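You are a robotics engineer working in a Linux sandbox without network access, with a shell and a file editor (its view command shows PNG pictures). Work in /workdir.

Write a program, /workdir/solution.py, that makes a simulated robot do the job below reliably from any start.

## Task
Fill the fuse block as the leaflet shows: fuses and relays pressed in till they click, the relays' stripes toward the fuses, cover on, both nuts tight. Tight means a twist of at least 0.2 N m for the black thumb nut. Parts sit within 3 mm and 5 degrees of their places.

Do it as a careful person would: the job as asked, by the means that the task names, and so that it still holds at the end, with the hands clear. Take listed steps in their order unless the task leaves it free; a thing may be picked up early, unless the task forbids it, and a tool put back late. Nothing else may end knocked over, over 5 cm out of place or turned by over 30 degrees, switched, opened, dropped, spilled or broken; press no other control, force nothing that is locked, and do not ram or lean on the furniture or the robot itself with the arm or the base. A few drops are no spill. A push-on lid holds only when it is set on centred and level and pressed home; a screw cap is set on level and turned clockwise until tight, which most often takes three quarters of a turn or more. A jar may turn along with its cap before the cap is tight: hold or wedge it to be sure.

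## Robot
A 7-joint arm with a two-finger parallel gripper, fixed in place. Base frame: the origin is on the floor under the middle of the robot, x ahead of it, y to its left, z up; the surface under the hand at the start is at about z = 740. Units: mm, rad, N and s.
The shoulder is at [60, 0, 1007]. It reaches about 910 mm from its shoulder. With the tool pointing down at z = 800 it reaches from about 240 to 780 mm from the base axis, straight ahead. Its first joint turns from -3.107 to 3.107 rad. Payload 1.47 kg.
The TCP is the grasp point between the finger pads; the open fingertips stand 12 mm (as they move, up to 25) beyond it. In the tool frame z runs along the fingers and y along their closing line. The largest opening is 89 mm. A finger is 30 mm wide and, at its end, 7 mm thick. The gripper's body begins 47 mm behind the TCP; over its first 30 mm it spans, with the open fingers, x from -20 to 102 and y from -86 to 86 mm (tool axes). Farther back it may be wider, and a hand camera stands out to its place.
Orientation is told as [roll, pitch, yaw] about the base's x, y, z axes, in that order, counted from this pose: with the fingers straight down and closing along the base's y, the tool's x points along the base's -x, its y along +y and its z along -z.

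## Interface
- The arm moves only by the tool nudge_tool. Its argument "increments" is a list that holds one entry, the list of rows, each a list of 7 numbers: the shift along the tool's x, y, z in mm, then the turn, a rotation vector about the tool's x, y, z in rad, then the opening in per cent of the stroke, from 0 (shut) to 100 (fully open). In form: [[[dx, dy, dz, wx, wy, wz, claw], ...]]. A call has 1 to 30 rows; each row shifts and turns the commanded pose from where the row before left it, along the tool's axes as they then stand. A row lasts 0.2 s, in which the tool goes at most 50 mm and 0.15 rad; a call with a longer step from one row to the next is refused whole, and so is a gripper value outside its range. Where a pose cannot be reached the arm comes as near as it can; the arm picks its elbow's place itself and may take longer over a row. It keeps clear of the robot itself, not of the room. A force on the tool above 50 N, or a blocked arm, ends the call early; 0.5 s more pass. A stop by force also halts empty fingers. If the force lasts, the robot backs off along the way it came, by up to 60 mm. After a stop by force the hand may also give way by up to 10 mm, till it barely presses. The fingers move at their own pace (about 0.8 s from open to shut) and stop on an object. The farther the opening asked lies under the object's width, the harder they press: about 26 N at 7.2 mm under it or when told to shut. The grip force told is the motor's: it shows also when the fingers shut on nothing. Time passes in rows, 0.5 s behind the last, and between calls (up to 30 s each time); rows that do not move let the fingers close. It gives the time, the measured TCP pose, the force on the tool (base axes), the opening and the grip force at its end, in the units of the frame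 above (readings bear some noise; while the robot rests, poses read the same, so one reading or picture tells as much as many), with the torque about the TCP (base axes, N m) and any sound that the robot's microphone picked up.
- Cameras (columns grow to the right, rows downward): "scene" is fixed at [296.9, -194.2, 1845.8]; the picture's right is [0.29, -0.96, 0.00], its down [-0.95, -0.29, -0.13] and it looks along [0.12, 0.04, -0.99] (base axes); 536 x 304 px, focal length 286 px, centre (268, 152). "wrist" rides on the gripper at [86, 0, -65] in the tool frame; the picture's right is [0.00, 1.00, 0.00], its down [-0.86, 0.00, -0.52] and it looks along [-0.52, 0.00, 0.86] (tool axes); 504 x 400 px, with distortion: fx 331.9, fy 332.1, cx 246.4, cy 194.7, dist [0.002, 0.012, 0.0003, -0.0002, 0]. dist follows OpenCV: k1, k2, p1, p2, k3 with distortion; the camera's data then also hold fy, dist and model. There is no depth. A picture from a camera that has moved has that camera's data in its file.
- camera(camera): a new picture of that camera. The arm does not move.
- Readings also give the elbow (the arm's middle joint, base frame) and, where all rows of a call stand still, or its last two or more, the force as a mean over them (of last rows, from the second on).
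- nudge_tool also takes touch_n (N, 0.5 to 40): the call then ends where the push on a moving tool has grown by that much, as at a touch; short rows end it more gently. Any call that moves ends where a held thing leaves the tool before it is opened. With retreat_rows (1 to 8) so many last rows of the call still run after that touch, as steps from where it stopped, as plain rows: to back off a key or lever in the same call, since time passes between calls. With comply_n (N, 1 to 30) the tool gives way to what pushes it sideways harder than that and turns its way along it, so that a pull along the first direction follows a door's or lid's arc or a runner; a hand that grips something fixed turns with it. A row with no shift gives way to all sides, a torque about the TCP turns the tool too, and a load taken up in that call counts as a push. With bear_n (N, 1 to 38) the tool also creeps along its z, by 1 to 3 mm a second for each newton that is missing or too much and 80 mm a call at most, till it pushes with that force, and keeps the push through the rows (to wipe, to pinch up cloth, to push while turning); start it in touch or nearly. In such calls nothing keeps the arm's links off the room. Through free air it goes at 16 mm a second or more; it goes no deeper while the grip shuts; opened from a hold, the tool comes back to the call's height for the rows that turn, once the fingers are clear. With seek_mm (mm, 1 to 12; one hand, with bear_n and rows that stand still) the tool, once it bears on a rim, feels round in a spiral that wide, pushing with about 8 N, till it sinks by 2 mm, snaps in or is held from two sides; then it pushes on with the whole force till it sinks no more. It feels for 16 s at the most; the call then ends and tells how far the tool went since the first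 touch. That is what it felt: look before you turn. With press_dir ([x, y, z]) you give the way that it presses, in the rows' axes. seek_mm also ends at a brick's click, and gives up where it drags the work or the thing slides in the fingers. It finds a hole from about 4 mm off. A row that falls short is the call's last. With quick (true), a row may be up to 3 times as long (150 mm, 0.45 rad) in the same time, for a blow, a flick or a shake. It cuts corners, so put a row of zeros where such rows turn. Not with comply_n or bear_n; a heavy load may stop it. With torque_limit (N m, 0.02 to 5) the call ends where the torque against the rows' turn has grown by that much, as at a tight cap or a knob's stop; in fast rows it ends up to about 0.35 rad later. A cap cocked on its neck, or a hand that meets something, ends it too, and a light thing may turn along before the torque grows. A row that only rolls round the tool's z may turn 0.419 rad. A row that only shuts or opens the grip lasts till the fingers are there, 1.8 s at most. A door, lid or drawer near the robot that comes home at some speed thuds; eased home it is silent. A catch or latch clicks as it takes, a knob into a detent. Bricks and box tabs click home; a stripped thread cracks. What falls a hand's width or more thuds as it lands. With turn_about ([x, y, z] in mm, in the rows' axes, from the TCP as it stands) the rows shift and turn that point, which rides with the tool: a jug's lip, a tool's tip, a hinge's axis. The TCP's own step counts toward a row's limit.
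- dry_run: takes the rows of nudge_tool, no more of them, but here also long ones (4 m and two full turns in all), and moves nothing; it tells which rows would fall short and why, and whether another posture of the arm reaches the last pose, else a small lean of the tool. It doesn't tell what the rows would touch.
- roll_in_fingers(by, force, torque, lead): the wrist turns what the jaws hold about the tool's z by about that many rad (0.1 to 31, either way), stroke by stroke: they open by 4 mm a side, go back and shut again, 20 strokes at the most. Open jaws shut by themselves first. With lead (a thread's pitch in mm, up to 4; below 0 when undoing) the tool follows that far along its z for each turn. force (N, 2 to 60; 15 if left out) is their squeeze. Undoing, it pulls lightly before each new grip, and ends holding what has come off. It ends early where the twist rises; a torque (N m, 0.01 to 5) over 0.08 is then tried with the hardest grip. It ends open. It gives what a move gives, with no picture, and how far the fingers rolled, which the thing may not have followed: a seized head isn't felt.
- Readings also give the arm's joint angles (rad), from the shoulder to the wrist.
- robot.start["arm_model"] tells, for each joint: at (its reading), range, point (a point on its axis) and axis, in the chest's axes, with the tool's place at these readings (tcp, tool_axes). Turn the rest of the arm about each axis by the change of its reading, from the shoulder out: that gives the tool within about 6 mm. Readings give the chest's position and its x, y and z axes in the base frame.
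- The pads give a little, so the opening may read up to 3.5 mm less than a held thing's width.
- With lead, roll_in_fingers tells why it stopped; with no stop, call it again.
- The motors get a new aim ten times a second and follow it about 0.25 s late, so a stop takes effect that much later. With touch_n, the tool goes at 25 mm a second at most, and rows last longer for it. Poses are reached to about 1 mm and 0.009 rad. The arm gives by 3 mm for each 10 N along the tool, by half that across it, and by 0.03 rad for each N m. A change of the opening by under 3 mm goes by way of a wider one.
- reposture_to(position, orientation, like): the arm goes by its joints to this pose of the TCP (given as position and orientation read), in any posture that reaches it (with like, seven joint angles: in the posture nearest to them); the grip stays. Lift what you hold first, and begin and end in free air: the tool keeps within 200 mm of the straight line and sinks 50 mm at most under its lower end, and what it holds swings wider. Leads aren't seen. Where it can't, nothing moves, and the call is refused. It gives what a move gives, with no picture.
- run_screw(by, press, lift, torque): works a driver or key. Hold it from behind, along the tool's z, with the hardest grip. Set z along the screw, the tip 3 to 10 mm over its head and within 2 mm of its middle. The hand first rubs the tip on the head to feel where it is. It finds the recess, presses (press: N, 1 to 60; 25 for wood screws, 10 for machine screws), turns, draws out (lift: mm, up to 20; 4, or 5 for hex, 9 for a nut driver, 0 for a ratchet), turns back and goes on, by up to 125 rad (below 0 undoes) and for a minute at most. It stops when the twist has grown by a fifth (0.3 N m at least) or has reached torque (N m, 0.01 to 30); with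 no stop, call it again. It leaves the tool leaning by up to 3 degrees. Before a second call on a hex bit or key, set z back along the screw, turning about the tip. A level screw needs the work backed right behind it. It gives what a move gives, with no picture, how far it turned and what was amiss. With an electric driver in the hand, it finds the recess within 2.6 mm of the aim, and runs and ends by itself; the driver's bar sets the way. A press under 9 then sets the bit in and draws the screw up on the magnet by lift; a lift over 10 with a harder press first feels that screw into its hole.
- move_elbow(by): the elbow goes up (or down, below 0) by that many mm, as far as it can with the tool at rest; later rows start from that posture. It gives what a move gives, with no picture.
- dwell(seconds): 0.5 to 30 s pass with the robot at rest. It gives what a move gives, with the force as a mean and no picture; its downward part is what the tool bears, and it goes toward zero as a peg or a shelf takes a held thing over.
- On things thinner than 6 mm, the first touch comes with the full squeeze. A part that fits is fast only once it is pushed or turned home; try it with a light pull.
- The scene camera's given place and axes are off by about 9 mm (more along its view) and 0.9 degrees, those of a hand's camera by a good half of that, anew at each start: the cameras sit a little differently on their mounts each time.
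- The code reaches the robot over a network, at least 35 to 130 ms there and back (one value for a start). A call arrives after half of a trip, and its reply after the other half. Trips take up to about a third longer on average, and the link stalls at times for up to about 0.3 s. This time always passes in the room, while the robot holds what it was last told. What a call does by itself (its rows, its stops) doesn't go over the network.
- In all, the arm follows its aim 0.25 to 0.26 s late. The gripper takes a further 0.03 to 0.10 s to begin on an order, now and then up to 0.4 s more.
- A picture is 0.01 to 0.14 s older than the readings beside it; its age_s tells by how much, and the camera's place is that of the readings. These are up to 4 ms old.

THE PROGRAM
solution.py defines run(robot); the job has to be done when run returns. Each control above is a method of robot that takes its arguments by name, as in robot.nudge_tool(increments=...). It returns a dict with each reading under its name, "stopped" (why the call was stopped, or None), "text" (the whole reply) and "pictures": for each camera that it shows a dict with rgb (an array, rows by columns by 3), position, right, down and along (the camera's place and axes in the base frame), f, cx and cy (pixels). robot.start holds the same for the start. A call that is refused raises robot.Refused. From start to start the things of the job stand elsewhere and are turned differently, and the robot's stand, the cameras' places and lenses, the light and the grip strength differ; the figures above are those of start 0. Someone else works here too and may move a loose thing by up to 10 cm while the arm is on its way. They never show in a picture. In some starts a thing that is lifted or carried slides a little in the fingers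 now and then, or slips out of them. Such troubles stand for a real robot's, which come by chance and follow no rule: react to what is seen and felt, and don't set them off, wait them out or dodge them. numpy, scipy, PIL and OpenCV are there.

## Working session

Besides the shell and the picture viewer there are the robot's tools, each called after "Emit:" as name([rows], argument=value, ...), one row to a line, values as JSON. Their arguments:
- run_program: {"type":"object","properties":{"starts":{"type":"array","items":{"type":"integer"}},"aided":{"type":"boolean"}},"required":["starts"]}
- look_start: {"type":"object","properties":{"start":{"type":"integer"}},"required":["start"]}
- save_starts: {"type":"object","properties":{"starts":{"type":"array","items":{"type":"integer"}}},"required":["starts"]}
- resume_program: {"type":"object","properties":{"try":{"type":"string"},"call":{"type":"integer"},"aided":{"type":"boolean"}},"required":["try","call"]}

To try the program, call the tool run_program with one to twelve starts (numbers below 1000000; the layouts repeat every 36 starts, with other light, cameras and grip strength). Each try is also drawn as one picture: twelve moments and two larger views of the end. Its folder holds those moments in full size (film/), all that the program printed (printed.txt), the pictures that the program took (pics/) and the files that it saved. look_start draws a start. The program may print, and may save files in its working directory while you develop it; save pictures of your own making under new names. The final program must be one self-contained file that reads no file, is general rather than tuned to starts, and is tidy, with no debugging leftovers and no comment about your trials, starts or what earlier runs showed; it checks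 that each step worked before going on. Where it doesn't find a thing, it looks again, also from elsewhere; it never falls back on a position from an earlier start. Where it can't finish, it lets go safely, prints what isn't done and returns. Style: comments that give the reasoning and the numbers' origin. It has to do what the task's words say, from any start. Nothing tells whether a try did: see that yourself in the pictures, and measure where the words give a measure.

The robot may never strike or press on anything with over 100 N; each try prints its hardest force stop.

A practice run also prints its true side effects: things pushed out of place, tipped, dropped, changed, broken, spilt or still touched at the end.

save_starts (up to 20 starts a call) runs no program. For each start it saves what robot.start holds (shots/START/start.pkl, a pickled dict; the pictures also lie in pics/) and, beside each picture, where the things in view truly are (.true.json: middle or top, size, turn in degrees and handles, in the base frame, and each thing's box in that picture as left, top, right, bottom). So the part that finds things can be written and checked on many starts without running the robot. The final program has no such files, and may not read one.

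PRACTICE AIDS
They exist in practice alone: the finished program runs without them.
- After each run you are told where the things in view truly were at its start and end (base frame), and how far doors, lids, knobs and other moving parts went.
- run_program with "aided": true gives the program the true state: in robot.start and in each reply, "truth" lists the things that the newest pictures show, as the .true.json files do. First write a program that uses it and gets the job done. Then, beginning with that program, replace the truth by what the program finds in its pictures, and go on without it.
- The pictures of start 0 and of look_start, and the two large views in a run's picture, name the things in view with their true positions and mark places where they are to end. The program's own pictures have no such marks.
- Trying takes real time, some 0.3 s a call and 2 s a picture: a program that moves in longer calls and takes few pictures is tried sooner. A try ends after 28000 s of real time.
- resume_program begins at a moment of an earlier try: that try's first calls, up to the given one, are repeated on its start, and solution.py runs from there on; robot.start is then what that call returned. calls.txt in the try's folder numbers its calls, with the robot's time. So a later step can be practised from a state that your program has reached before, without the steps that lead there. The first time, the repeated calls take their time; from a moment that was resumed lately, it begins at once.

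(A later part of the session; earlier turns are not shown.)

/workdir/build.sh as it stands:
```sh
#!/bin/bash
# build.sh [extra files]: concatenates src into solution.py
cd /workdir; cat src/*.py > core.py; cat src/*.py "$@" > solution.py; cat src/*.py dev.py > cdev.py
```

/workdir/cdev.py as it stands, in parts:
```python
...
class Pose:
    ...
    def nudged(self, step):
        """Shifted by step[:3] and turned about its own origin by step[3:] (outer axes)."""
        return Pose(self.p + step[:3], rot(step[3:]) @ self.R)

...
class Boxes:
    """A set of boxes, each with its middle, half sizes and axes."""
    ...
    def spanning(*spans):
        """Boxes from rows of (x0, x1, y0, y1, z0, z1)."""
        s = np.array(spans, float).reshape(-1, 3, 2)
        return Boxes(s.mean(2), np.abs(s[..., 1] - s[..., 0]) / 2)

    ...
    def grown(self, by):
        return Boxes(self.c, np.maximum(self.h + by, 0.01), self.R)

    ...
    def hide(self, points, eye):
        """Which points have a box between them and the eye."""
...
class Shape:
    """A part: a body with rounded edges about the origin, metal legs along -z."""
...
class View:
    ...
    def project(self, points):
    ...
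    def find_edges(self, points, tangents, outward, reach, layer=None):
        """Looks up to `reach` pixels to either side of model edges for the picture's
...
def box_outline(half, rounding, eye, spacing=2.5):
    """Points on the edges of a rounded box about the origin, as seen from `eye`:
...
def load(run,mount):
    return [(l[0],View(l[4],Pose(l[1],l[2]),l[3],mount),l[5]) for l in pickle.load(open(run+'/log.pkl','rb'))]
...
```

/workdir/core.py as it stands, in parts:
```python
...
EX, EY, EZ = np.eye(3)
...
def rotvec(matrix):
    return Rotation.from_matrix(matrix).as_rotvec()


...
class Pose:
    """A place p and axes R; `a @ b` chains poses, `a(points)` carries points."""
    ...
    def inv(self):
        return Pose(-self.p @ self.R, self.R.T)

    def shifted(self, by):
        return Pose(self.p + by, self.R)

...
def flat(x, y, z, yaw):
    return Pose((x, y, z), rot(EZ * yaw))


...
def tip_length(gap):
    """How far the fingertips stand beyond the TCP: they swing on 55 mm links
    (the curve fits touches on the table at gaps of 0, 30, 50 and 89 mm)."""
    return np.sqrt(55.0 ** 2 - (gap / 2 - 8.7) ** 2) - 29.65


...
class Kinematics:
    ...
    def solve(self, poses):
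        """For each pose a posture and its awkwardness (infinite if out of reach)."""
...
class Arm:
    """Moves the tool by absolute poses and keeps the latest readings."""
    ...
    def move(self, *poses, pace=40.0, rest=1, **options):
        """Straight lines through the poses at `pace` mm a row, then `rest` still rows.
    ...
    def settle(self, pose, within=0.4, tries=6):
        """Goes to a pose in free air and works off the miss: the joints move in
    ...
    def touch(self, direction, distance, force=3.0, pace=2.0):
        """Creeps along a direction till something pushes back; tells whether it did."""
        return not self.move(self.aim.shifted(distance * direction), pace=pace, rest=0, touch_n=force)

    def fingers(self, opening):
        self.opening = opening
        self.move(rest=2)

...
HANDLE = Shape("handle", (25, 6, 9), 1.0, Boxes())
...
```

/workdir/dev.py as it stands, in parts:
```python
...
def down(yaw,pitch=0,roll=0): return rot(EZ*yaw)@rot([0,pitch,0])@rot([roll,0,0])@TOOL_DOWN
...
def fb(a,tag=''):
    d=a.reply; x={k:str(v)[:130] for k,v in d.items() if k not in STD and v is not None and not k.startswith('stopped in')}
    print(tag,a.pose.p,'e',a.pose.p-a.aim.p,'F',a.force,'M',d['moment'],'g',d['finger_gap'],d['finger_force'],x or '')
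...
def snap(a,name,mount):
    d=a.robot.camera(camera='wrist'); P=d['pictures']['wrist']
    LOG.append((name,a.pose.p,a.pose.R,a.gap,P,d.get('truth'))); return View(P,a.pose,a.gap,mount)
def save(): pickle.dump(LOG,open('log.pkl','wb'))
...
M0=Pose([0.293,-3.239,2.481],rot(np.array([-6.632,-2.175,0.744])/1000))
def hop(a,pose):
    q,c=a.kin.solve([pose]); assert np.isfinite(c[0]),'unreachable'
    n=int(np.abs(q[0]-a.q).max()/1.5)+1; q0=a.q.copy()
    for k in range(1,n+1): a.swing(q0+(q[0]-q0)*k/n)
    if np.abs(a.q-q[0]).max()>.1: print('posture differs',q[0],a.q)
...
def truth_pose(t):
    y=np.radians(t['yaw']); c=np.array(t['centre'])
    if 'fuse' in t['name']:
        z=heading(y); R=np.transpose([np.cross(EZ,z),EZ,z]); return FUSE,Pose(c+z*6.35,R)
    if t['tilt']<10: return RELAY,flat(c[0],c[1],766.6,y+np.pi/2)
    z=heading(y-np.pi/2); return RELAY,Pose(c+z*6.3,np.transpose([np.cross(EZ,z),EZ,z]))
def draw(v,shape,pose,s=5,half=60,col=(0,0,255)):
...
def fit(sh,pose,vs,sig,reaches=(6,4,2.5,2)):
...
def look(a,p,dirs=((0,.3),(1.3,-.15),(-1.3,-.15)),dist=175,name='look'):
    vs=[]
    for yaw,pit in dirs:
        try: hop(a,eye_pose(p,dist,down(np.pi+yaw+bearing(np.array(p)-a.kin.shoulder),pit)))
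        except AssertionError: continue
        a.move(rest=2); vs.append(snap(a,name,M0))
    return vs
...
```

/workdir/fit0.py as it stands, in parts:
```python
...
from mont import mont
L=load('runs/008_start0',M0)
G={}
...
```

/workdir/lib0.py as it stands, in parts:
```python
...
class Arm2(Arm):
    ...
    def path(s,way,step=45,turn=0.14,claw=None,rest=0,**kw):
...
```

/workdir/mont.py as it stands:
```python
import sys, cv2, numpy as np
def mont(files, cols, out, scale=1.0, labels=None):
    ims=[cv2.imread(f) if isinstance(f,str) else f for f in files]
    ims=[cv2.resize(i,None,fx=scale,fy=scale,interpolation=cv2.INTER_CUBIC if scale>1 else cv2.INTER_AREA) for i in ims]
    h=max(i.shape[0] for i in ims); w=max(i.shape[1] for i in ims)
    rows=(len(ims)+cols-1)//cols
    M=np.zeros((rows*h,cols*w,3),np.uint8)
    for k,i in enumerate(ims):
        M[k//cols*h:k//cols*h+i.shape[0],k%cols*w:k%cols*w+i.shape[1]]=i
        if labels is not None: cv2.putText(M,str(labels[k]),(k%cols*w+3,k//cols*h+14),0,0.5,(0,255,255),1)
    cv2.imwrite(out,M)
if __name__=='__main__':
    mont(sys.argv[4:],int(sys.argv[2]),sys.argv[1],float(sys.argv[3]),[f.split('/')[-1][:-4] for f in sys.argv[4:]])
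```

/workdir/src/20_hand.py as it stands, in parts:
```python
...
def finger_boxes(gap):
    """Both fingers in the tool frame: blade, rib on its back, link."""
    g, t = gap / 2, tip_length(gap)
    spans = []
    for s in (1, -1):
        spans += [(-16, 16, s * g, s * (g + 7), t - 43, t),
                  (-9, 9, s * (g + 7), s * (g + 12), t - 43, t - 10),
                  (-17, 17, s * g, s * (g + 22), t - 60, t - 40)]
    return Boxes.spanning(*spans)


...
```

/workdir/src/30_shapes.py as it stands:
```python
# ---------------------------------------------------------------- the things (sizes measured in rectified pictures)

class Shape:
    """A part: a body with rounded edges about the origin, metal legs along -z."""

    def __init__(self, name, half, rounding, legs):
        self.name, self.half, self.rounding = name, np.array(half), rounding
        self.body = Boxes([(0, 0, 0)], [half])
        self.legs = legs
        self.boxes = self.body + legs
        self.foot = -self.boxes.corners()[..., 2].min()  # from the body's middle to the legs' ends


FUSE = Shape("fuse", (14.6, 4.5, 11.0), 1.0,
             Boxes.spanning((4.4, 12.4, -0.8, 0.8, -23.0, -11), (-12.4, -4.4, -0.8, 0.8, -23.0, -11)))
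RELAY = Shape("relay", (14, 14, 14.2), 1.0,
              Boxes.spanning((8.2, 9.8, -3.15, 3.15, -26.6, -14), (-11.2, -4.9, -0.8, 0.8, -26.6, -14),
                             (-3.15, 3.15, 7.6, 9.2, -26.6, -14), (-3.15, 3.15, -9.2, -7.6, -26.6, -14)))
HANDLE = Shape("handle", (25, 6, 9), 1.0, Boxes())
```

```bash
cd /workdir
cat >> dev.py <<'E'
def corner_grasp(t,az,cam_up=True,clear=1.0):
    z=np.array([0,-np.cos(t),-np.sin(t)]); up=np.array([0,np.sin(t),-np.cos(t)])
    E=np.array([0,-4.5+clear,az])+16*up
    x=up if cam_up else -up
    return Pose(E-z*tip_length(29),np.transpose([x,np.cross(z,x),z]))
E
cat > exp.py <<'E'
def run(robot):
    a=Arm(robot); a.fingers(89)
    hop(a,Pose([500,-300,950],down(np.pi)))
    sh,pose=truth_pose(dict(name='fuse',centre=[673.7,-453,745],yaw=86))
    vs=look(a,pose.p,((0,.3),(0,-.1),(1.3,.1),(-1.3,.1)))
    pose,x,e=fit(sh,pose,vs,[5,.3,5,.01,5,.01]); print('fit',pose.p,x,e)
    G=corner_grasp(np.radians(52),5.0)
    T=pose@G; a.fingers(42)
    hop(a,T.shifted(60*EZ)); a.settle(T.shifted(6*EZ)); fb(a,'pre'); snap(a,'pre',M0)
    a.touch(-EZ,10,2,pace=1); fb(a,'table'); print('planned',T.p)
    a.move(a.aim.shifted(.7*EZ)); fb(a,'up')
    a.fingers(0); fb(a,'grip')
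    held=a.pose.inv()@pose; held.p[1]=0
    a.move(a.aim.shifted(60*EZ),rest=3)
    v=snap(a,'held',M0)
    p2,x,e=fit(sh,a.pose@held,[v],[.2,2,2,2,.05,.05]); print('held',held.p,x,e)
    cv2.imwrite('held1.png',draw(v,sh,p2,3,80))
    held=a.pose.inv()@p2
    best=None
    for yaw in (0,np.pi):
        T=flat(520.15,-401.1,756+23,yaw)@held.inv(); q,c=a.kin.solve([T]); print(yaw,q,c)
        if best is None or c[0]<best[0]: best=(c[0],T)
    T=best[1]
    a.move(a.aim.shifted(60*EZ)); hop(a,T.shifted(70*EZ)); a.move(T.shifted(20*EZ),rest=3)
    v=snap(a,'above',M0)
    p2,x,e=fit(sh,a.pose@held,[v],[.2,2,2,2,.05,.05]); print('held',held.p,x,e)
    cv2.imwrite('held2.png',draw(v,sh,p2,3,80))
    a.settle(T.shifted(2*EZ)); fb(a,'near')
    a.touch(-EZ,10,2,pace=1); fb(a,'in'); print('depth',T.p[2]-a.pose.p[2]); a.move(rest=2); snap(a,'in',M0)
    a.fingers(42); snap(a,'open',M0); a.move(a.aim.shifted(50*EZ))
    pose=flat(520.15,-401.1,756+11,0)
    hop(a,Pose([500,-400,900],down(np.pi))); a.fingers(89)
    vs=look(a,pose.p,((0,.3),(1.3,-.1),(-1.3,-.1)))
    pose,x,e=fit(sh,pose,vs,[2,2,2,2,2,2]); print('fit',pose.p,x,e)
    cv2.imwrite('stand.png',draw(vs[1],sh,pose,3,80))
    G=Pose([0,0,11-10+tip_length(9)],down(np.pi))
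    T=flat(*pose.p,0)@G; a.fingers(22)
    hop(a,T.shifted(40*EZ)); a.settle(T); a.fingers(0); fb(a,'grip')
    held=a.pose.inv()@flat(*pose.p,0); held.p[1]=0
    a.move(a.aim.shifted(20*EZ),pace=5); fb(a,'lift'); a.move(a.aim.shifted(60*EZ),rest=3)
    v=snap(a,'held',M0)
    p2,x,e=fit(sh,a.pose@held,[v],[2,.2,.5,.05,2,.05]); print('held',held.p,x,e)
    cv2.imwrite('held3.png',draw(v,sh,p2,3,80))
    held=a.pose.inv()@p2
    T=flat(570.7-27,-119.05+50,771.8+23,0)@held.inv()
    a.move(a.aim.shifted(30*EZ)); hop(a,T.shifted(70*EZ)); a.settle(T.shifted(14*EZ)); a.settle(T.shifted(2*EZ)); fb(a,'near')
    a.touch(-EZ,14,4,pace=1); fb(a,'in'); print('depth',T.p[2]-a.pose.p[2])
    a.move(rest=3,bear_n=12,seek_mm=3); fb(a,'seek'); print('depth',T.p[2]-a.pose.p[2]); snap(a,'in',M0)
    a.fingers(16); a.move(a.aim.shifted(25*EZ)); a.fingers(0)
    a.touch(-EZ,30,3,pace=1.5); fb(a,'top')
    for i in range(14):
        if not a.move(a.aim.shifted(-1.5*EZ),rest=2,pace=1): fb(a,'stop'); break
        print(a.pose.p[2],a.force[2],a.reply.get('heard'),end='; ')
    a.move(a.pose.shifted(60*EZ)); a.fingers(89); snap(a,'after',M0)
    save()
E
./build.sh dev.py exp.py; tail -1 runs/010_start0/calls.txt
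```

```text
103 128.0 s camera
```

Emit:
resume_program(try="009_start0", call=73)

```text
start 0: the program ran to its end; ended at 213 s after 96 calls; force stops 0; side effects: none; picture: runs/011_start0/film.png
truly, at the start (base frame, mm): clear cover middle [622.0, 191.0, 763.0], turned -58.0 degrees; black relay middle [367.0, -161.0, 760.0], turned -112.0 degrees; blue relay middle [440.0, -515.0, 754.0], turned -49.0 degrees; black relay middle [421.0, -327.0, 754.0], turned -92.0 degrees; white relay middle [374.0, -296.0, 760.0], turned 109.0 degrees; green blade fuse middle [673.0, -154.0, 744.0], turned 65.0 degrees; yellow blade fuse middle [350.0, -357.0, 744.0], turned 171.0 degrees; red blade fuse middle [717.0, -352.0, 744.0], turned -82.0 degrees; orange blade fuse middle [735.0, -297.0, 744.0], turned 24.0 degrees; blue blade fuse middle [471.0, -268.0, 744.0], turned 32.0 degrees; yellow blade fuse middle [673.0, -454.0, 744.0], turned 86.0 degrees; orange blade fuse middle [496.0, -172.0, 749.0], turned 0.0 degrees; green blade fuse middle [661.0, -228.0, 744.0], turned 147.0 degrees; black thumb nut middle [402.0, -81.0, 747.0], turned -126.0 degrees; black thumb nut middle [397.0, 77.0, 747.0], turned -104.0 degrees; leaflet middle [851.0, -21.0, 873.0], turned -87.0 degrees
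truly, at the end (base frame, mm): clear cover middle [622.0, 191.0, 763.0], turned -58.0 degrees; black relay middle [597.0, -57.0, 786.0], turned -90.0 degrees; blue relay middle [440.0, -515.0, 754.0], turned -49.0 degrees; black relay middle [421.0, -327.0, 754.0], turned -92.0 degrees; white relay middle [597.0, -183.0, 786.0], turned -90.0 degrees; green blade fuse middle [673.0, -154.0, 744.0], turned 65.0 degrees; yellow blade fuse middle [350.0, -357.0, 744.0], turned 171.0 degrees; red blade fuse middle [717.0, -352.0, 744.0], turned -82.0 degrees; orange blade fuse middle [735.0, -297.0, 744.0], turned 24.0 degrees; blue blade fuse middle [471.0, -268.0, 744.0], turned 32.0 degrees; yellow blade fuse middle [520.0, -419.0, 760.0], turned -90.0 degrees; orange blade fuse middle [496.0, -172.0, 749.0], turned 0.0 degrees; green blade fuse middle [661.0, -228.0, 744.0], turned 147.0 degrees; black thumb nut middle [402.0, -81.0, 747.0], turned -126.0 degrees; leaflet middle [851.0, -21.0, 873.0], turned -87.0 degrees
06 -0.01 -0.5   0.    0.03  0.  ] 0.6975230388979216
pre [ 674.1 -432.2  775.5] e [ 0.03  0.04 -0.01] F [ 0.2 -0.4  0.8] M [0.01, 0.01, 0.01] g 42.3 0.0 
table [ 674.  -431.5  766.4] e [-0.07  0.74  0.89] F [1.3 0.4 1.6] M [0.01, -0.02, 0.04] g 42.4 0.9 
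planned [ 674.07 -432.24  769.51]
up [ 673.8 -431.7  766.4] e [-0.27  0.54  0.19] F [-0.3  0.1  1.5] M [-0.03, -0.01, 0.02] g 41.9 0.0 
grip [ 674.1 -431.9  767.3] e [0.03 0.34 1.09] F [-0.73  0.36  1.94] M [-0.02, -0.01, 0.0] g 29.2 25.9 
held [-8.3   0.   25.71] [ 0.23  4.19 -0.42 -0.17 -0.02 -0.  ] 0.1006481702252988
0 [[-0.58  0.54  0.    1.95 -1.16  0.58 -1.17]] [0.23]
3.141592653589793 [[-0.95  1.31  0.2   0.51  0.21  1.83  0.73]] [inf]
held [-4.73  0.23 23.47] [ 0.13 -0.24 -0.24  0.5   0.   -0.  ] 0.133822803458351
near [ 520.  -383.2  797.1] e [ 0.14 -0.09  0.3 ] F [-1.1  0.  -0.2] M [0.04, 0.01, 0.01] g 29.2 26.0 
in [ 520.5 -383.4  795.8] e [0. 0. 0.] F [ 0.6 -0.1  0.6] M [0.01, 0.01, 0.03] g 29.2 25.6 {'stopped': "stopped in row 4: the force on the tool changed by as much as was asked; the commanded pose now lies on the row's line, as far alo"}
depth -1.0022943559594069
fit [ 519.44 -401.67  767.72] [-0.71 -0.57  0.72 -3.23  0.45  0.16] 0.2837764139062607
grip [ 519.2 -401.6  794.5] e [-0.24  0.07  0.59] F [0.15 0.17 0.11] M [0.01, 0.01, 0.02] g 0.0 21.4 
lift [ 519.2 -402.5  815.3] e [-0.24 -0.83  1.39] F [0.4 0.4 0.3] M [0.05, -0.02, 0.01] g 0.0 21.5 
held [ 0.18  0.   26.78] [0. 0. 0. 0. 0. 0.] 0.0
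near [542.9 -69.3 824.2] e [-0.56 -0.14  0.62] F [-0.7  0.2  0.4] M [0.01, 0.01, 0.01] g 0.0 21.3 
in [543.5 -69.4 809.8] e [ 0.04 -0.24  0.22] F [ 0.3 -0.5 -0.2] M [-0.04, -0.03, -0.02] g 0.0 21.1 
depth 11.777602749095536
seek [542.9 -70.2 806. ] e [0. 0. 0.] F [-0.04 -1.64  7.79] M [-0.01, -0.06, 0.02] g 0.0 21.1 {'stopped': 'stopped in row 3: it sank and bears again, or is held from two sides; the commanded pose is now the measured one', 'the tool went since the first touch': '[-0.6, -0.6, -0.2]'}
depth 15.57760274909549
top [543.4 -70.7 806.7] e [0. 0. 0.] F [-0.1  0.1  0.6] M [0.01, 0.04, 0.03] g 0.0 21.2 {'stopped': "stopped in row 18: the force on the tool changed by as much as was asked; the commanded pose now lies on the row's line, as far al"}
806.7 2.56 None; 806.6 6.19 None; 806.5 8.58 None; 806.5 10.47 None; 806.5 14.02 None; 806.4 16.48 None; 806.4 19.67 None; 806.4 21.67 None; 806.3 24.06 None; 806.2 28.86 None; 806.3 29.46 None; 806.2 33.72 None; 806.2 34.0 None; 806.2 37.72 None;
```

```bash
cd /workdir && head -3 runs/011_start0/printed.txt | cut -c1-200; cat > tmp/v.py <<'E'
import sys; sys.path.insert(0,'/workdir')
from cdev import *
from mont import mont
L=load('runs/011_start0',M0)
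print([n for n,v,_ in L])
R='runs/011_start0/'
mont([L[k][1].rgb[...,::-1] for k in (0,2,4,6,7,8,9)]+[cv2.imread(R+'held1.png')[:400],cv2.imread(R+'held2.png')[:400]],3,'tmp/a.png')
E
python3 tmp/v.py
```

```text
fit [ 673.05 -447.09  744.99] [ 1.06 -0.01 -0.5   0.    0.03  0.  ] 0.6975230388979216
pre [ 674.1 -432.2  775.5] e [ 0.03  0.04 -0.01] F [ 0.2 -0.4  0.8] M [0.01, 0.01, 0.01] g 42.3 0.0 
table [ 674.  -431.5  766.4] e [-0.07  0.74  0.89] F [1.3 0.4 1.6] M [0.01, -0.02, 0.04] g 42.4 0.9 
['look', 'pre', 'held', 'above', 'in', 'open', 'look', 'look', 'look', 'held', 'in', 'after']
```

View /workdir/tmp/a.png

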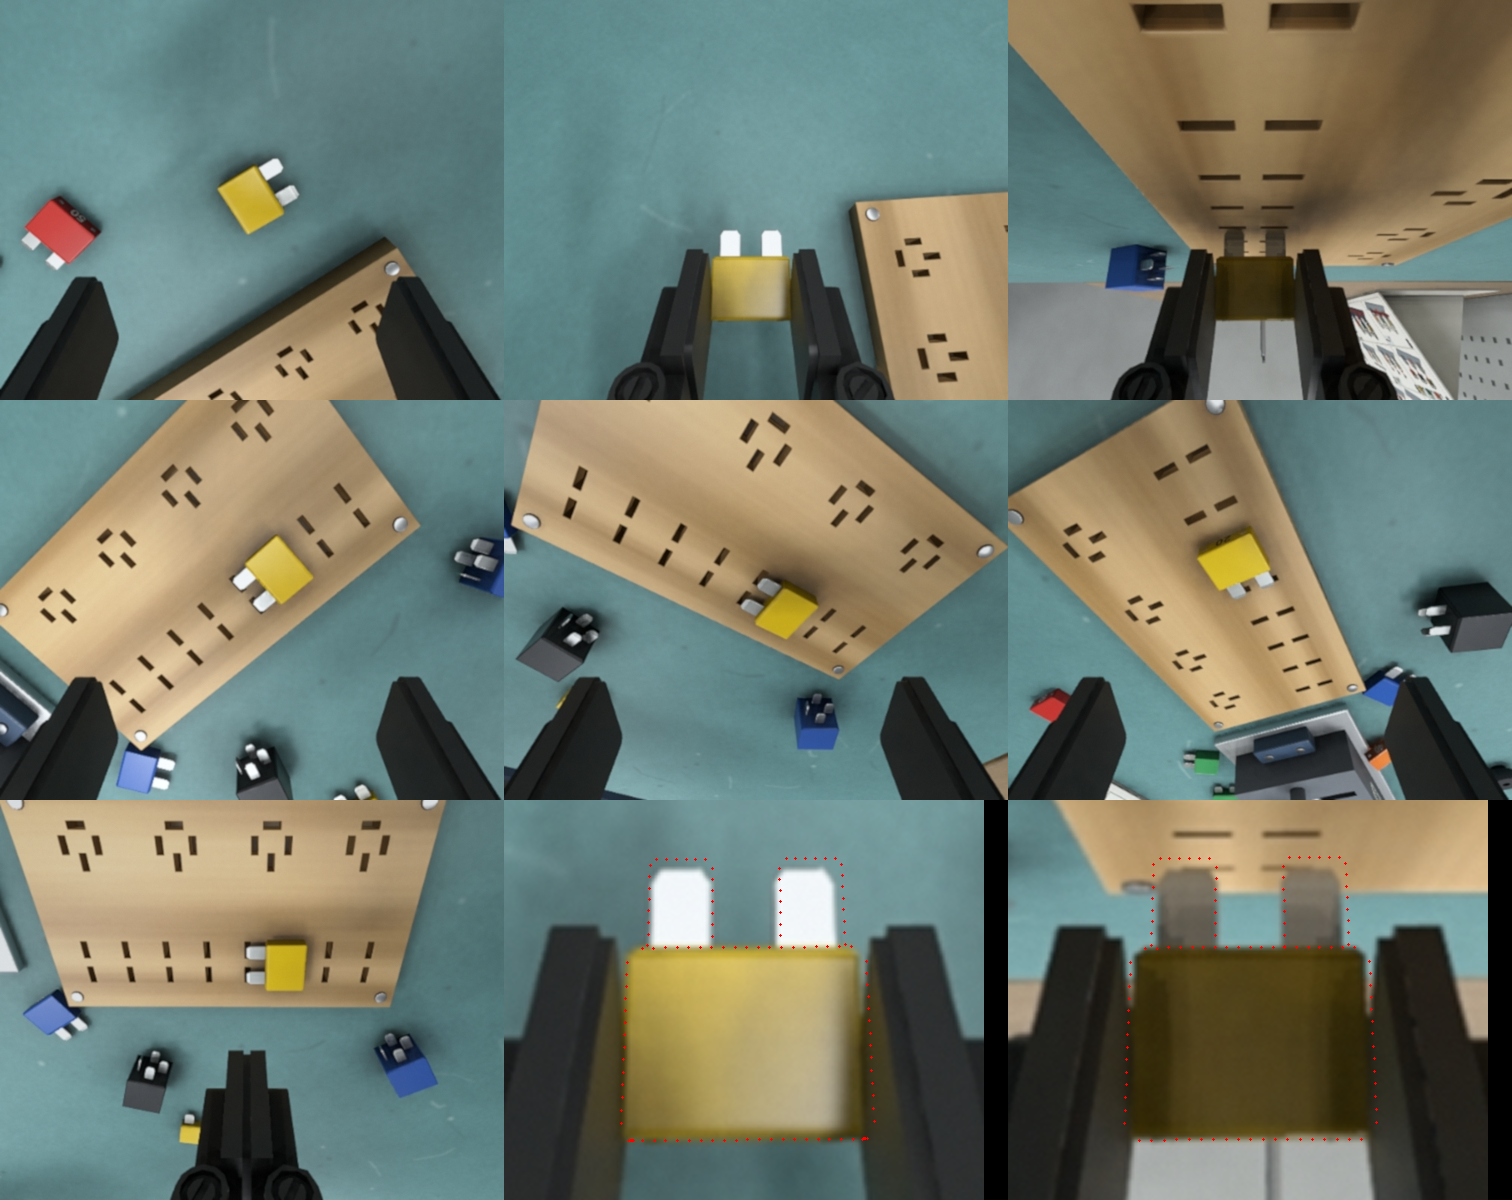

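```bash
cd /workdir && cat > fit1.py <<'E'
from cdev import *
from mont import mont
L=load('runs/008_start0',M0)
G={}
for n,v,_ in L:
    if isinstance(n,dict) and 'fuse' in n['name']: G.setdefault(tuple(n['centre']),(n,[]))[1].append(v)
sets=[(truth_pose(t)[1],vs) for t,vs in G.values()]
L2=load('runs/011_start0',M0)
p=truth_pose(dict(name='fuse',centre=[520.7,-418.2,761],yaw=-90))[1]
sets.append((p,[L2[k][1] for k in (6,7,8,9)]))
def mk(d):
    s=Shape('f',d[:3],d[3],Boxes.spanning((d[4],d[5],-.4,.4,-d[2]-d[6],-d[2]),(-d[5],-d[4],-.4,.4,-d[2]-d[6],-d[2]))); return s
def pts(d,eye):
    P,T,O,rim=box_outline(np.array([14.6,4.5,11.]),1.,eye,2.)
    return P,T,O,rim
def model(d,eye,sel=None):
    # outline with a fixed number of points
    P,T,O,rim=box_outline(np.array([14.6,4.5,11.]),1.,eye,2.)
    core=P-O*1.; core=core/np.array([13.6,3.5,10.])*(d[:3]-d[3]); P=core+O*d[3]
    Q=[]
    for s in (1,-1):
        for t in np.linspace(.15,.7,5):
            Q+= [[s*d[4],0,-d[2]-d[6]*t,0,0,1,-s,0,0],[s*d[5],0,-d[2]-d[6]*t,0,0,1,s,0,0]]
        for t in (.35,.5,.65): Q+=[[s*(d[4]+t*(d[5]-d[4])),0,-d[2]-d[6],1,0,0,0,0,-1]]
    Q=np.array(Q)
    return np.r_[P,Q[:,:3]],np.r_[T,Q[:,3:6]],np.r_[O,Q[:,6:]],np.r_[rim,np.ones(len(Q),bool)]
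ims=[]
for pose,vs in sets:
    d=np.array([14.6,4.5,11,1,4.4,12.4,12])
    for it,reach in enumerate((6,4,2.5,2,2)):
        obs=[]
        for v in vs:
            eye=pose.inv()(v.eye); P,T,O,rim=model(d,eye)
            W=pose(P); u,n,s=v.find_edges(W,T@pose.R.T,O@pose.R.T,reach)
            ok=(s>12)&~v.fingers.grown(2).hide(W,v.eye)&~Boxes([0,0,0],d[:3]-.9).hide(P,eye)
            obs.append((v,eye,ok,u[ok],n[ok],rim[ok]))
        def f(x):
            q=pose.nudged(x[:6]*[1,1,1,.05,.05,.05]); dd=d+x[6:]*(it>1)
            return np.concatenate([((v.project(q(model(dd,eye)[0][ok]))-u)*n).sum(1)*np.where(r,1,.4) for v,eye,ok,u,n,r in obs]+[x*.02])
        s=least_squares(f,np.zeros(13),loss='cauchy',f_scale=.4); pose=pose.nudged(s.x[:6]*[1,1,1,.05,.05,.05]); d=d+s.x[6:]
    print(pose.p,pose.R[:,1],2*d[:3],d[3:],np.median(np.abs(s.fun)))
    ims+=[draw(v,mk(d),pose,5,40) for v in vs[:4]]
mont(ims,4,'tmp/a.png')
E
python3 fit1.py
```

```text
[ 344.47 -355.1   745.31] [ 0. -0.  1.] [29.2   8.63 22.18] [ 0.16  4.08 12.21 11.48] 0.1694697455606678
[ 475.73 -263.89  745.31] [0.01 0.01 1.  ] [28.97  8.87 21.77] [ 0.09  4.09 12.23 11.84] 0.17256114153492452
[ 520.58 -422.99  761.18] [ 0.01 -0.01  1.  ] [29.07  8.86 22.16] [ 0.33  4.05 12.27 11.6 ] 0.2520265478852186
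```

View /workdir/tmp/a.png

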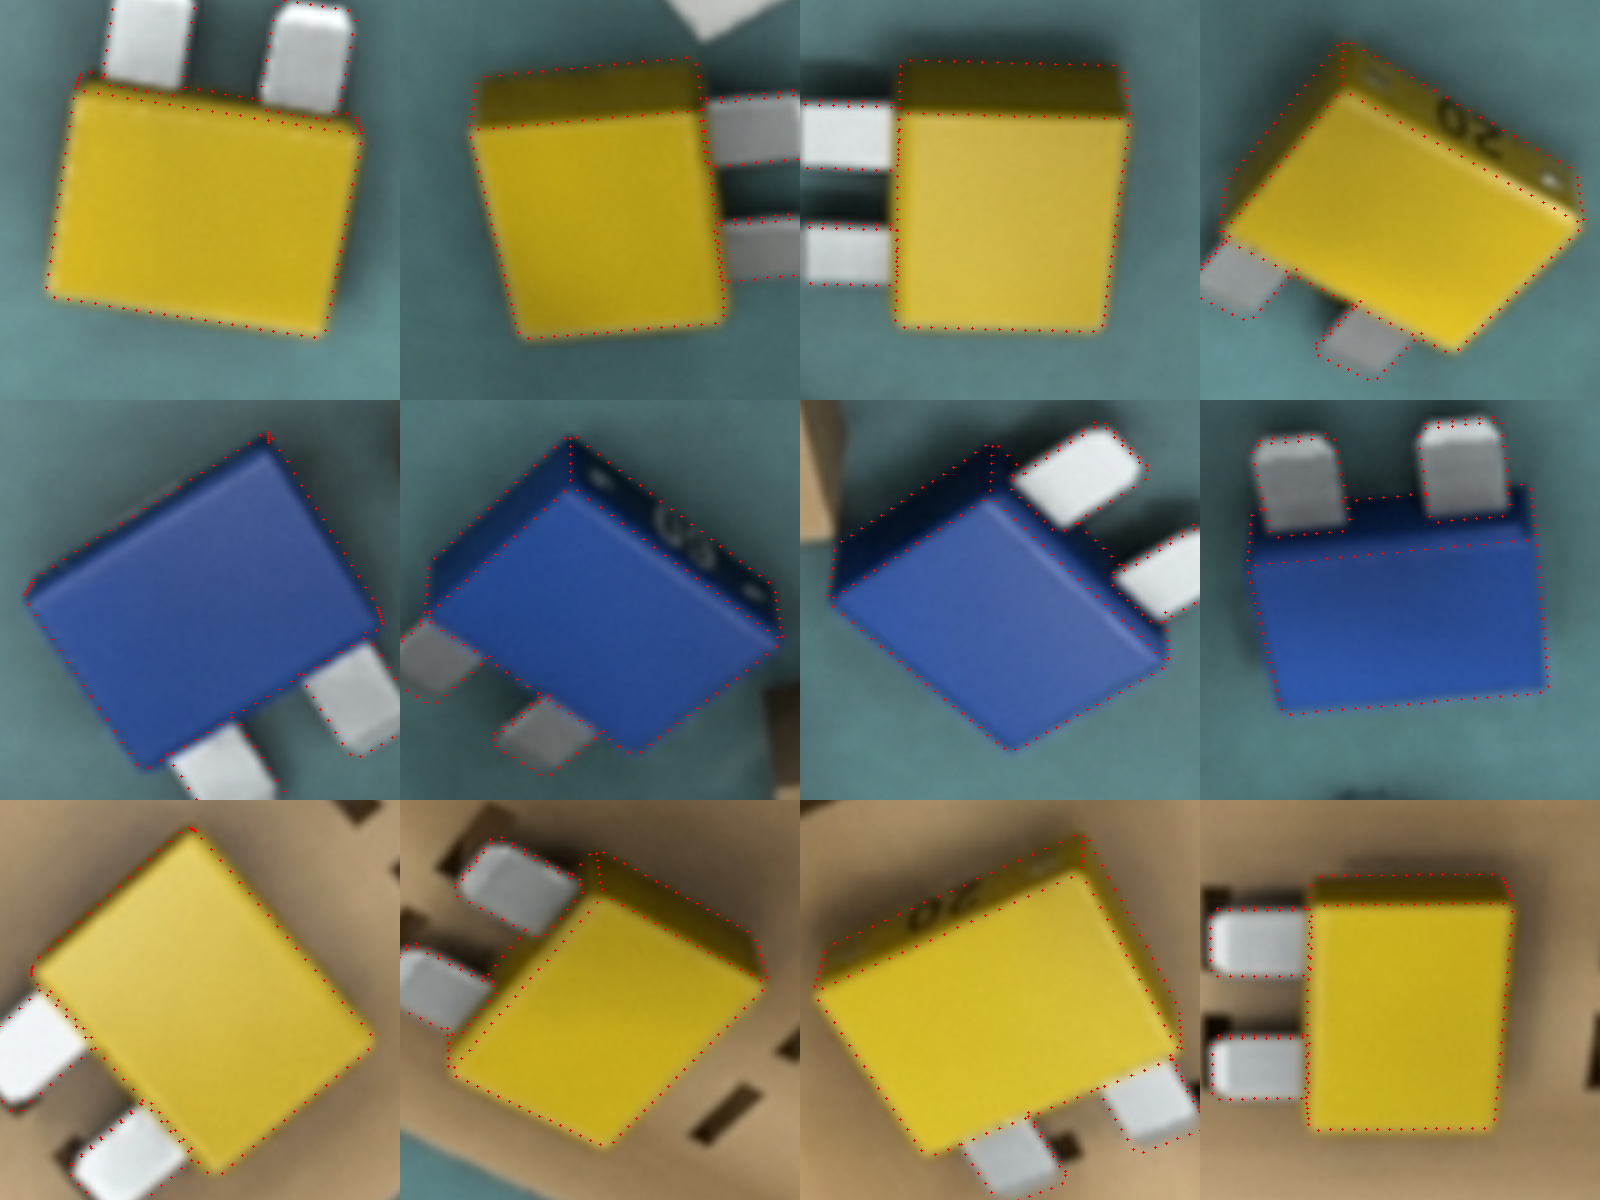

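```bash
cd /workdir
python3 - <<'E'
import re
s=open('src/30_shapes.py').read()
s=s.replace('''(14.6, 4.5, 11.0), 1.0,
             Boxes.spanning((4.4, 12.4, -0.8, 0.8, -23.0, -11), (-12.4, -4.4, -0.8, 0.8, -23.0, -11)))''','''(14.55, 4.4, 11.0), 0.2,
             Boxes.spanning((4.1, 12.25, -0.5, 0.5, -22.6, -11), (-12.25, -4.1, -0.5, 0.5, -22.6, -11)))''')
open('src/30_shapes.py','w').write(s)
s=open('src/20_hand.py').read()
s=s.replace("- 29.65","- 30.55").replace("(-16, 16, s * g, s * (g + 7), t - 43, t)","(-15, 15, s * g, s * (g + 7), t - 43, t)")
open('src/20_hand.py','w').write(s)
s=open('dev.py').read()
s=s.replace("+16*up","+15*up").replace("-4.5+clear","-4.4+clear")
open('dev.py','w').write(s)
s=open('exp.py').read()
s=s.replace("((0,.3),(0,-.1),(1.3,.1),(-1.3,.1))","((0,.3),(0,.7),(1.3,.3),(-1.3,.3),(.7,.5),(-.7,.5))").replace("745]","745.3]")
s=s.replace("756+23","756.9+22.6").replace("756+11","756.9+11").replace("771.8+23","772.7+22.6")
s=s.replace("held=a.pose.inv()@p2\n    best","best")
s=s.replace("""    a.settle(T.shifted(2*EZ)); fb(a,'near')
    a.touch(-EZ,10,2,pace=1); fb(a,'in'); print('depth',T.p[2]-a.pose.p[2]); a.move(rest=2); snap(a,'in',M0)
""","""    for dy in (0,1.3,-1.3,2.6,-2.6):
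        a.settle(T.shifted(2*EZ+dy*EY)); fb(a,'near')
        a.touch(-EZ,13,2,pace=1); fb(a,'in'); print('depth',T.p[2]-a.pose.p[2])
        if T.p[2]-a.pose.p[2]>3: break
    a.move(rest=2); snap(a,'in',M0)
""")
open('exp.py','w').write(s)
E
./build.sh dev.py exp.py
```

```text
(no output)
```

Emit:
resume_program(try="009_start0", call=73)

```text
start 0: the program ran to its end; ended at 226 s after 107 calls; force stops 0; side effects: none; picture: runs/012_start0/film.png
truly, at the start (base frame, mm): clear cover middle [622.0, 191.0, 763.0], turned -58.0 degrees; black relay middle [367.0, -161.0, 760.0], turned -112.0 degrees; blue relay middle [440.0, -515.0, 754.0], turned -49.0 degrees; black relay middle [421.0, -327.0, 754.0], turned -92.0 degrees; white relay middle [374.0, -296.0, 760.0], turned 109.0 degrees; green blade fuse middle [673.0, -154.0, 744.0], turned 65.0 degrees; yellow blade fuse middle [350.0, -357.0, 744.0], turned 171.0 degrees; red blade fuse middle [717.0, -352.0, 744.0], turned -82.0 degrees; orange blade fuse middle [735.0, -297.0, 744.0], turned 24.0 degrees; blue blade fuse middle [471.0, -268.0, 744.0], turned 32.0 degrees; yellow blade fuse middle [673.0, -454.0, 744.0], turned 86.0 degrees; orange blade fuse middle [496.0, -172.0, 749.0], turned 0.0 degrees; green blade fuse middle [661.0, -228.0, 744.0], turned 147.0 degrees; black thumb nut middle [402.0, -81.0, 747.0], turned -126.0 degrees; black thumb nut middle [397.0, 77.0, 747.0], turned -104.0 degrees; leaflet middle [851.0, -21.0, 873.0], turned -87.0 degrees
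truly, at the end (base frame, mm): clear cover middle [622.0, 191.0, 763.0], turned -58.0 degrees; black relay middle [597.0, -57.0, 786.0], turned -90.0 degrees; blue relay middle [440.0, -515.0, 754.0], turned -49.0 degrees; black relay middle [421.0, -327.0, 754.0], turned -92.0 degrees; white relay middle [597.0, -183.0, 786.0], turned -90.0 degrees; green blade fuse middle [673.0, -154.0, 744.0], turned 65.0 degrees; yellow blade fuse middle [350.0, -357.0, 744.0], turned 171.0 degrees; red blade fuse middle [717.0, -352.0, 744.0], turned -82.0 degrees; orange blade fuse middle [735.0, -297.0, 744.0], turned 24.0 degrees; blue blade fuse middle [471.0, -268.0, 744.0], turned 32.0 degrees; yellow blade fuse middle [543.0, -70.0, 778.0], turned -90.0 degrees; orange blade fuse middle [496.0, -172.0, 749.0], turned 0.0 degrees; green blade fuse middle [661.0, -228.0, 744.0], turned 147.0 degrees; black thumb nut middle [402.0, -81.0, 747.0], turned -126.0 degrees; leaflet middle [851.0, -21.0, 873.0], turned -87.0 degrees
 the tool changed by as much as was asked; the commanded pose now lies on the row's line, as far al"}
planned [ 674.8  -432.75  768.93]
up [ 673.8 -432.2  766.5] e [ 0.   0.  -0.7] F [-0.7  0.6  1. ] M [0.0, 0.03, 0.02] g 42.0 0.1 
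grip [ 673.9 -432.1  767.5] e [0.1 0.1 0.3] F [0.03 0.27 0.63] M [-0.03, 0.01, -0.04] g 29.2 25.8 
held [-7.77  0.   25.56] [ 0.51  2.05 -0.21  1.57  0.   -0.  ] 0.1414194241006436
0 [[-0.57  0.53  0.    1.95 -1.17  0.6  -1.15]] [0.23]
3.141592653589793 [[-0.97  1.2   0.17  0.71  0.25  1.74  0.69]] [inf]
held [-7.77  0.   25.56] [-0.27  2.04 -0.04  0.48  0.01  0.  ] 0.11887860286414241
near [ 520.5 -379.3  797.3] e [ 0.32 -0.05  0.43] F [0.  0.4 0.4] M [0.0, -0.02, -0.01] g 29.2 26.0 
in [ 520.9 -379.1  785. ] e [0. 0. 0.] F [-0.1 -0.5  0.3] M [0.02, -0.02, 0.0] g 29.2 25.6 {'stopped': "stopped in row 13: the force on the tool changed by as much as was asked; the commanded pose now lies on the row's line, as far al"}
depth 9.871321797583732
fit [ 521.36 -401.16  768.47] [ 1.21 -0.06  0.57 -0.08 -0.    0.16] 0.21264904989944522
grip [ 521.4 -400.8  793.8] e [0.04 0.36 0.04] F [ 0.02 -0.25  0.08] M [0.0, -0.01, -0.02] g 9.0 25.8 
lift [ 519.7 -400.8  813.1] e [-1.66  0.36 -0.66] F [ 1.1 -0.4 -0.8] M [0.01, 0.0, 0.02] g 8.9 26.0 
held [-0.11  0.   25.33] [-0.31  1.24 -0.14 -0.61 -0.23 -0.19] 0.3683645367398253
near [543.9 -70.8 822.6] e [-0.45  0.31 -0.11] F [-0.2 -0.9 -0.5] M [-0.02, -0.03, 0.01] g 8.9 25.9 
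in [544.1 -71.1 818.8] e [0. 0. 0.] F [-0.2 -0.1 -0.2] M [-0.06, 0.0, -0.06] g 8.9 26.5 {'stopped': "stopped in row 8: the force on the tool changed by as much as was asked; the commanded pose now lies on the row's line, as far alo"}
depth 1.9073415161446974
seek [545.2 -70.6 812.4] e [0. 0. 0.] F [ 0.11 -0.27  8.15] M [-0.06, -0.04, 0.01] g 9.4 25.6 {'stopped': 'stopped in row 3: it sank and bears again, or is held from two sides; the commanded pose is now the measured one', 'the tool went since the first touch': '[1.1, 0.3, -4.6]'}
depth 8.307341516144675
top [545.9 -70.4 822.3] e [0. 0. 0.] F [-0.2 -0.6  0.7] M [0.0, 0.0, 0.0] g 0.0 20.6 {'stopped': "stopped in row 12: the force on the tool changed by as much as was asked; the commanded pose now lies on the row's line, as far al"}
822.2 2.88 None; 822.1 4.54 None; 822.1 6.76 None; 821.9 9.97 None; 820.5 11.19 None; 819.7 11.01 snap; 819.6 14.28 None; 819.6 14.16 None; 819.5 16.37 None; 819.4 20.2 None; 819.3 22.24 None; 819.2 27.26 None; 819.1 29.27 None; 819.1 29.89 None;
```

```bash
cd /workdir && cut -c1-140 runs/012_start0/printed.txt | head -24
```

```text
fit [ 673.66 -447.5   745.65] [ 0.43  0.35 -0.86 -0.   -0.15  0.  ] 0.4285265712368321
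pre [ 673.9 -433.7  774.6] e [-0.9  -0.95 -0.33] F [-0.5  0.1  0. ] M [0.0, -0.02, 0.01] g 42.0 0.0 
table [ 673.8 -432.2  766.5] e [0. 0. 0.] F [ 0.2 -0.6  0.7] M [-0.01, 0.03, 0.0] g 42.0 0.1 {'stopped': "stopped in row 10: the force on th
planned [ 674.8  -432.75  768.93]
up [ 673.8 -432.2  766.5] e [ 0.   0.  -0.7] F [-0.7  0.6  1. ] M [0.0, 0.03, 0.02] g 42.0 0.1 
grip [ 673.9 -432.1  767.5] e [0.1 0.1 0.3] F [0.03 0.27 0.63] M [-0.03, 0.01, -0.04] g 29.2 25.8 
held [-7.77  0.   25.56] [ 0.51  2.05 -0.21  1.57  0.   -0.  ] 0.1414194241006436
0 [[-0.57  0.53  0.    1.95 -1.17  0.6  -1.15]] [0.23]
3.141592653589793 [[-0.97  1.2   0.17  0.71  0.25  1.74  0.69]] [inf]
held [-7.77  0.   25.56] [-0.27  2.04 -0.04  0.48  0.01  0.  ] 0.11887860286414241
near [ 520.5 -379.3  797.3] e [ 0.32 -0.05  0.43] F [0.  0.4 0.4] M [0.0, -0.02, -0.01] g 29.2 26.0 
in [ 520.9 -379.1  785. ] e [0. 0. 0.] F [-0.1 -0.5  0.3] M [0.02, -0.02, 0.0] g 29.2 25.6 {'stopped': "stopped in row 13: the force on the 
depth 9.871321797583732
fit [ 521.36 -401.16  768.47] [ 1.21 -0.06  0.57 -0.08 -0.    0.16] 0.21264904989944522
grip [ 521.4 -400.8  793.8] e [0.04 0.36 0.04] F [ 0.02 -0.25  0.08] M [0.0, -0.01, -0.02] g 9.0 25.8 
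lift [ 519.7 -400.8  813.1] e [-1.66  0.36 -0.66] F [ 1.1 -0.4 -0.8] M [0.01, 0.0, 0.02] g 8.9 26.0 
held [-0.11  0.   25.33] [-0.31  1.24 -0.14 -0.61 -0.23 -0.19] 0.3683645367398253
near [543.9 -70.8 822.6] e [-0.45  0.31 -0.11] F [-0.2 -0.9 -0.5] M [-0.02, -0.03, 0.01] g 8.9 25.9 
in [544.1 -71.1 818.8] e [0. 0. 0.] F [-0.2 -0.1 -0.2] M [-0.06, 0.0, -0.06] g 8.9 26.5 {'stopped': "stopped in row 8: the force on the tool
depth 1.9073415161446974
seek [545.2 -70.6 812.4] e [0. 0. 0.] F [ 0.11 -0.27  8.15] M [-0.06, -0.04, 0.01] g 9.4 25.6 {'stopped': 'stopped in row 3: it sank and bea
depth 8.307341516144675
top [545.9 -70.4 822.3] e [0. 0. 0.] F [-0.2 -0.6  0.7] M [0.0, 0.0, 0.0] g 0.0 20.6 {'stopped': "stopped in row 12: the force on the tool c
822.2 2.88 None; 822.1 4.54 None; 822.1 6.76 None; 821.9 9.97 None; 820.5 11.19 None; 819.7 11.01 snap; 819.6 14.28 None; 819.6 14.16 None; 
```

```bash
cd /workdir
tail -1 runs/012_start0/calls.txt; cat > exp.py <<'E'
def run(robot):
    a=Arm(robot); a.fingers(89)
    hop(a,Pose([500,100,1000],down(np.pi)))
    pose=flat(622.4,191.7,777.9,np.radians(-57.8))
    vs=look(a,pose.p,((0,.3),(0,.7),(1.3,.3),(-1.3,.3)),200)
    pose,x,e=fit(HANDLE,pose,vs,[5,5,.5,.01,.01,5]); print('fit',pose.p,x,e)
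    ims=[draw(v,HANDLE,pose,3,66) for v in vs]
    goal=flat(570.7,-119.05,782.9+37,-np.pi/2)
    G=Pose([0,0,9-14+tip_length(12)],down(np.pi))
    T=pose@G; a.fingers(35)
    hop(a,T.shifted(60*EZ)); a.settle(T); a.fingers(0); fb(a,'grip')
    held=a.pose.inv()@pose; held.p[1]=0; held.R=G.inv().R
    a.move(a.aim.shifted(120*EZ),rest=3); fb(a,'lift')
    v=snap(a,'held',M0); ims+=[v.rgb[...,::-1]]
    T=goal@held.inv()
    hop(a,T.shifted(70*EZ)); a.settle(T.shifted(14*EZ)); fb(a,'near'); print(rotvec(a.pose.R@T.R.T)*1000)
    v=snap(a,'near',M0); ims+=[v.rgb[...,::-1]]
    a.touch(-EZ,20,4,pace=1); fb(a,'in'); print('above home',a.pose.p[2]-T.p[2])
    if a.pose.p[2]-T.p[2]>1.5:
        a.move(rest=3,bear_n=10,seek_mm=3); fb(a,'seek'); print('above home',a.pose.p[2]-T.p[2])
    a.touch(-EZ,10,15,pace=1); fb(a,'in'); print('above home',a.pose.p[2]-T.p[2])
    a.fingers(35); a.move(a.aim.shifted(60*EZ)); a.fingers(89)
    vs=look(a,[570.7,-23,812],((0,.3),(1.3,-.3)),150); ims+=[v.rgb[...,::-1] for v in vs]
    # nut
    T=Pose([402.6,-80.1,740.9+3+tip_length(26)],down(np.pi))
    a.fingers(44); hop(a,T.shifted(120*EZ)); a.settle(T); a.fingers(0); fb(a,'grip')
    off=a.pose.p-[402.6,-80.1,740.9]; off[1]=0
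    a.move(a.aim.shifted(120*EZ),rest=3); v=snap(a,'nut',M0); ims+=[v.rgb[...,::-1]]
    T=Pose(np.array([570.7,-23.05,811.9])+off,T.R)
    hop(a,T.shifted(40*EZ)); a.settle(T.shifted(10*EZ)); fb(a,'near')
    a.touch(-EZ,14,3,pace=1); fb(a,'on'); print('above home',a.pose.p[2]-T.p[2])
    v=snap(a,'nut',M0); ims+=[v.rgb[...,::-1]]
    for k,im in enumerate(ims): cv2.imwrite(f'im{k:02d}.png',im)
    save()
E
./build.sh dev.py exp.py
```

```text
180 225.9 s camera
```

Emit:
resume_program(try="012_start0", call=180)

```text
start 0: the program ran to its end; ended at 294 s after 55 calls; force stops 0; side effects: fb nut0 is still touched; picture: runs/013_start0/film.png
truly, at the start (base frame, mm): clear cover middle [622.0, 191.0, 763.0], turned -58.0 degrees; black relay middle [367.0, -161.0, 760.0], turned -112.0 degrees; blue relay middle [440.0, -515.0, 754.0], turned -49.0 degrees; black relay middle [421.0, -327.0, 754.0], turned -92.0 degrees; white relay middle [374.0, -296.0, 760.0], turned 109.0 degrees; green blade fuse middle [673.0, -154.0, 744.0], turned 65.0 degrees; yellow blade fuse middle [350.0, -357.0, 744.0], turned 171.0 degrees; red blade fuse middle [717.0, -352.0, 744.0], turned -82.0 degrees; orange blade fuse middle [735.0, -297.0, 744.0], turned 24.0 degrees; blue blade fuse middle [471.0, -268.0, 744.0], turned 32.0 degrees; yellow blade fuse middle [673.0, -454.0, 744.0], turned 86.0 degrees; orange blade fuse middle [496.0, -172.0, 749.0], turned 0.0 degrees; green blade fuse middle [661.0, -228.0, 744.0], turned 147.0 degrees; black thumb nut middle [402.0, -81.0, 747.0], turned -126.0 degrees; black thumb nut middle [397.0, 77.0, 747.0], turned -104.0 degrees; leaflet middle [851.0, -21.0, 873.0], turned -87.0 degrees
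truly, at the end (base frame, mm): clear cover middle [571.0, -120.0, 805.0], turned -90.0 degrees; black relay middle [597.0, -57.0, 786.0], turned -90.0 degrees; blue relay middle [440.0, -515.0, 754.0], turned -49.0 degrees; black relay middle [421.0, -327.0, 754.0], turned -92.0 degrees; white relay middle [597.0, -183.0, 786.0], turned -90.0 degrees; green blade fuse middle [673.0, -154.0, 744.0], turned 65.0 degrees; yellow blade fuse middle [350.0, -357.0, 744.0], turned 171.0 degrees; red blade fuse middle [717.0, -352.0, 744.0], turned -82.0 degrees; orange blade fuse middle [735.0, -297.0, 744.0], turned 24.0 degrees; blue blade fuse middle [471.0, -268.0, 744.0], turned 32.0 degrees; yellow blade fuse middle [543.0, -70.0, 778.0], turned -90.0 degrees; orange blade fuse middle [496.0, -172.0, 749.0], turned 0.0 degrees; green blade fuse middle [661.0, -228.0, 744.0], turned 147.0 degrees; black thumb nut middle [570.0, -24.0, 823.0], turned -124.0 degrees; black thumb nut middle [397.0, 77.0, 747.0], turned -104.0 degrees; leaflet middle [851.0, -21.0, 873.0], turned -87.0 degrees
posture differs [ 0.22 -0.08 -0.    2.04  0.    1.19  0.22] [ 0.05 -0.09  0.16  2.04  0.01  1.19  0.21]
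fit [622.29 191.84 774.16] [-0.18 -0.01 -3.74  0.    0.   -0.08] 0.4685927096102213
grip [622.5 191.6 793.4] e [ 0.21 -0.24 -0.14] F [-0.38  0.04  0.25] M [-0.11, -0.07, 0.01] g 14.0 25.6 
lift [622.3 191.5 910.4] e [ 0.01 -0.34 -3.14] F [-0.16 -0.09 -1.  ] M [-0.03, 0.03, 0.0] g 14.0 25.8 
near [ 570.6 -119.5  852.6] e [-0.1  -0.1  -0.54] F [-0.8  0.8 -0.8] M [0.0, 0.01, 0.02] g 14.0 26.1 
[ 0.  -2.   0.2]
in [ 570.3 -120.   835.6] e [0. 0. 0.] F [-0.1  1.4  0.2] M [0.21, -0.23, -0.03] g 14.0 25.9 {'stopped': "stopped in row 20: the force on the tool changed by as much as was asked; the commanded pose now lies on the row's line, as far al"}
above home -3.541447893190707
in [ 570.7 -120.   835.5] e [0. 0. 0.] F [-0.1 -0.1  0.1] M [0.01, 0.0, 0.03] g 14.0 26.1 {'stopped': "stopped in row 9: the force on the tool changed by as much as was asked; the commanded pose now lies on the row's line, as far alo"}
above home -3.6414478931907297
posture differs [-0.05  0.03 -0.    2.42  0.    0.39 -0.  ] [-0.21  0.03  0.17  2.42 -0.01  0.39  0.01]
grip [403.5 -80.7 767.8] e [ 0.9  -0.6  -0.38] F [-0.07 -0.01 -0.27] M [0.02, 0.02, 0.02] g 25.6 25.9 
near [571.4 -23.1 848.5] e [-0.2  -0.05 -0.3 ] F [0.4 0.6 0.3] M [0.01, 0.0, 0.02] g 25.6 25.8 
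on [571.7 -24.  844.2] e [0. 0. 0.] F [ 0.3  0.9 -0.3] M [-0.01, 0.04, -0.02] g 25.8 26.0 {'stopped': "stopped in row 6: the force on the tool changed by as much as was asked; the commanded pose now lies on the row's line, as far alo"}
above home 5.400000000000091
```

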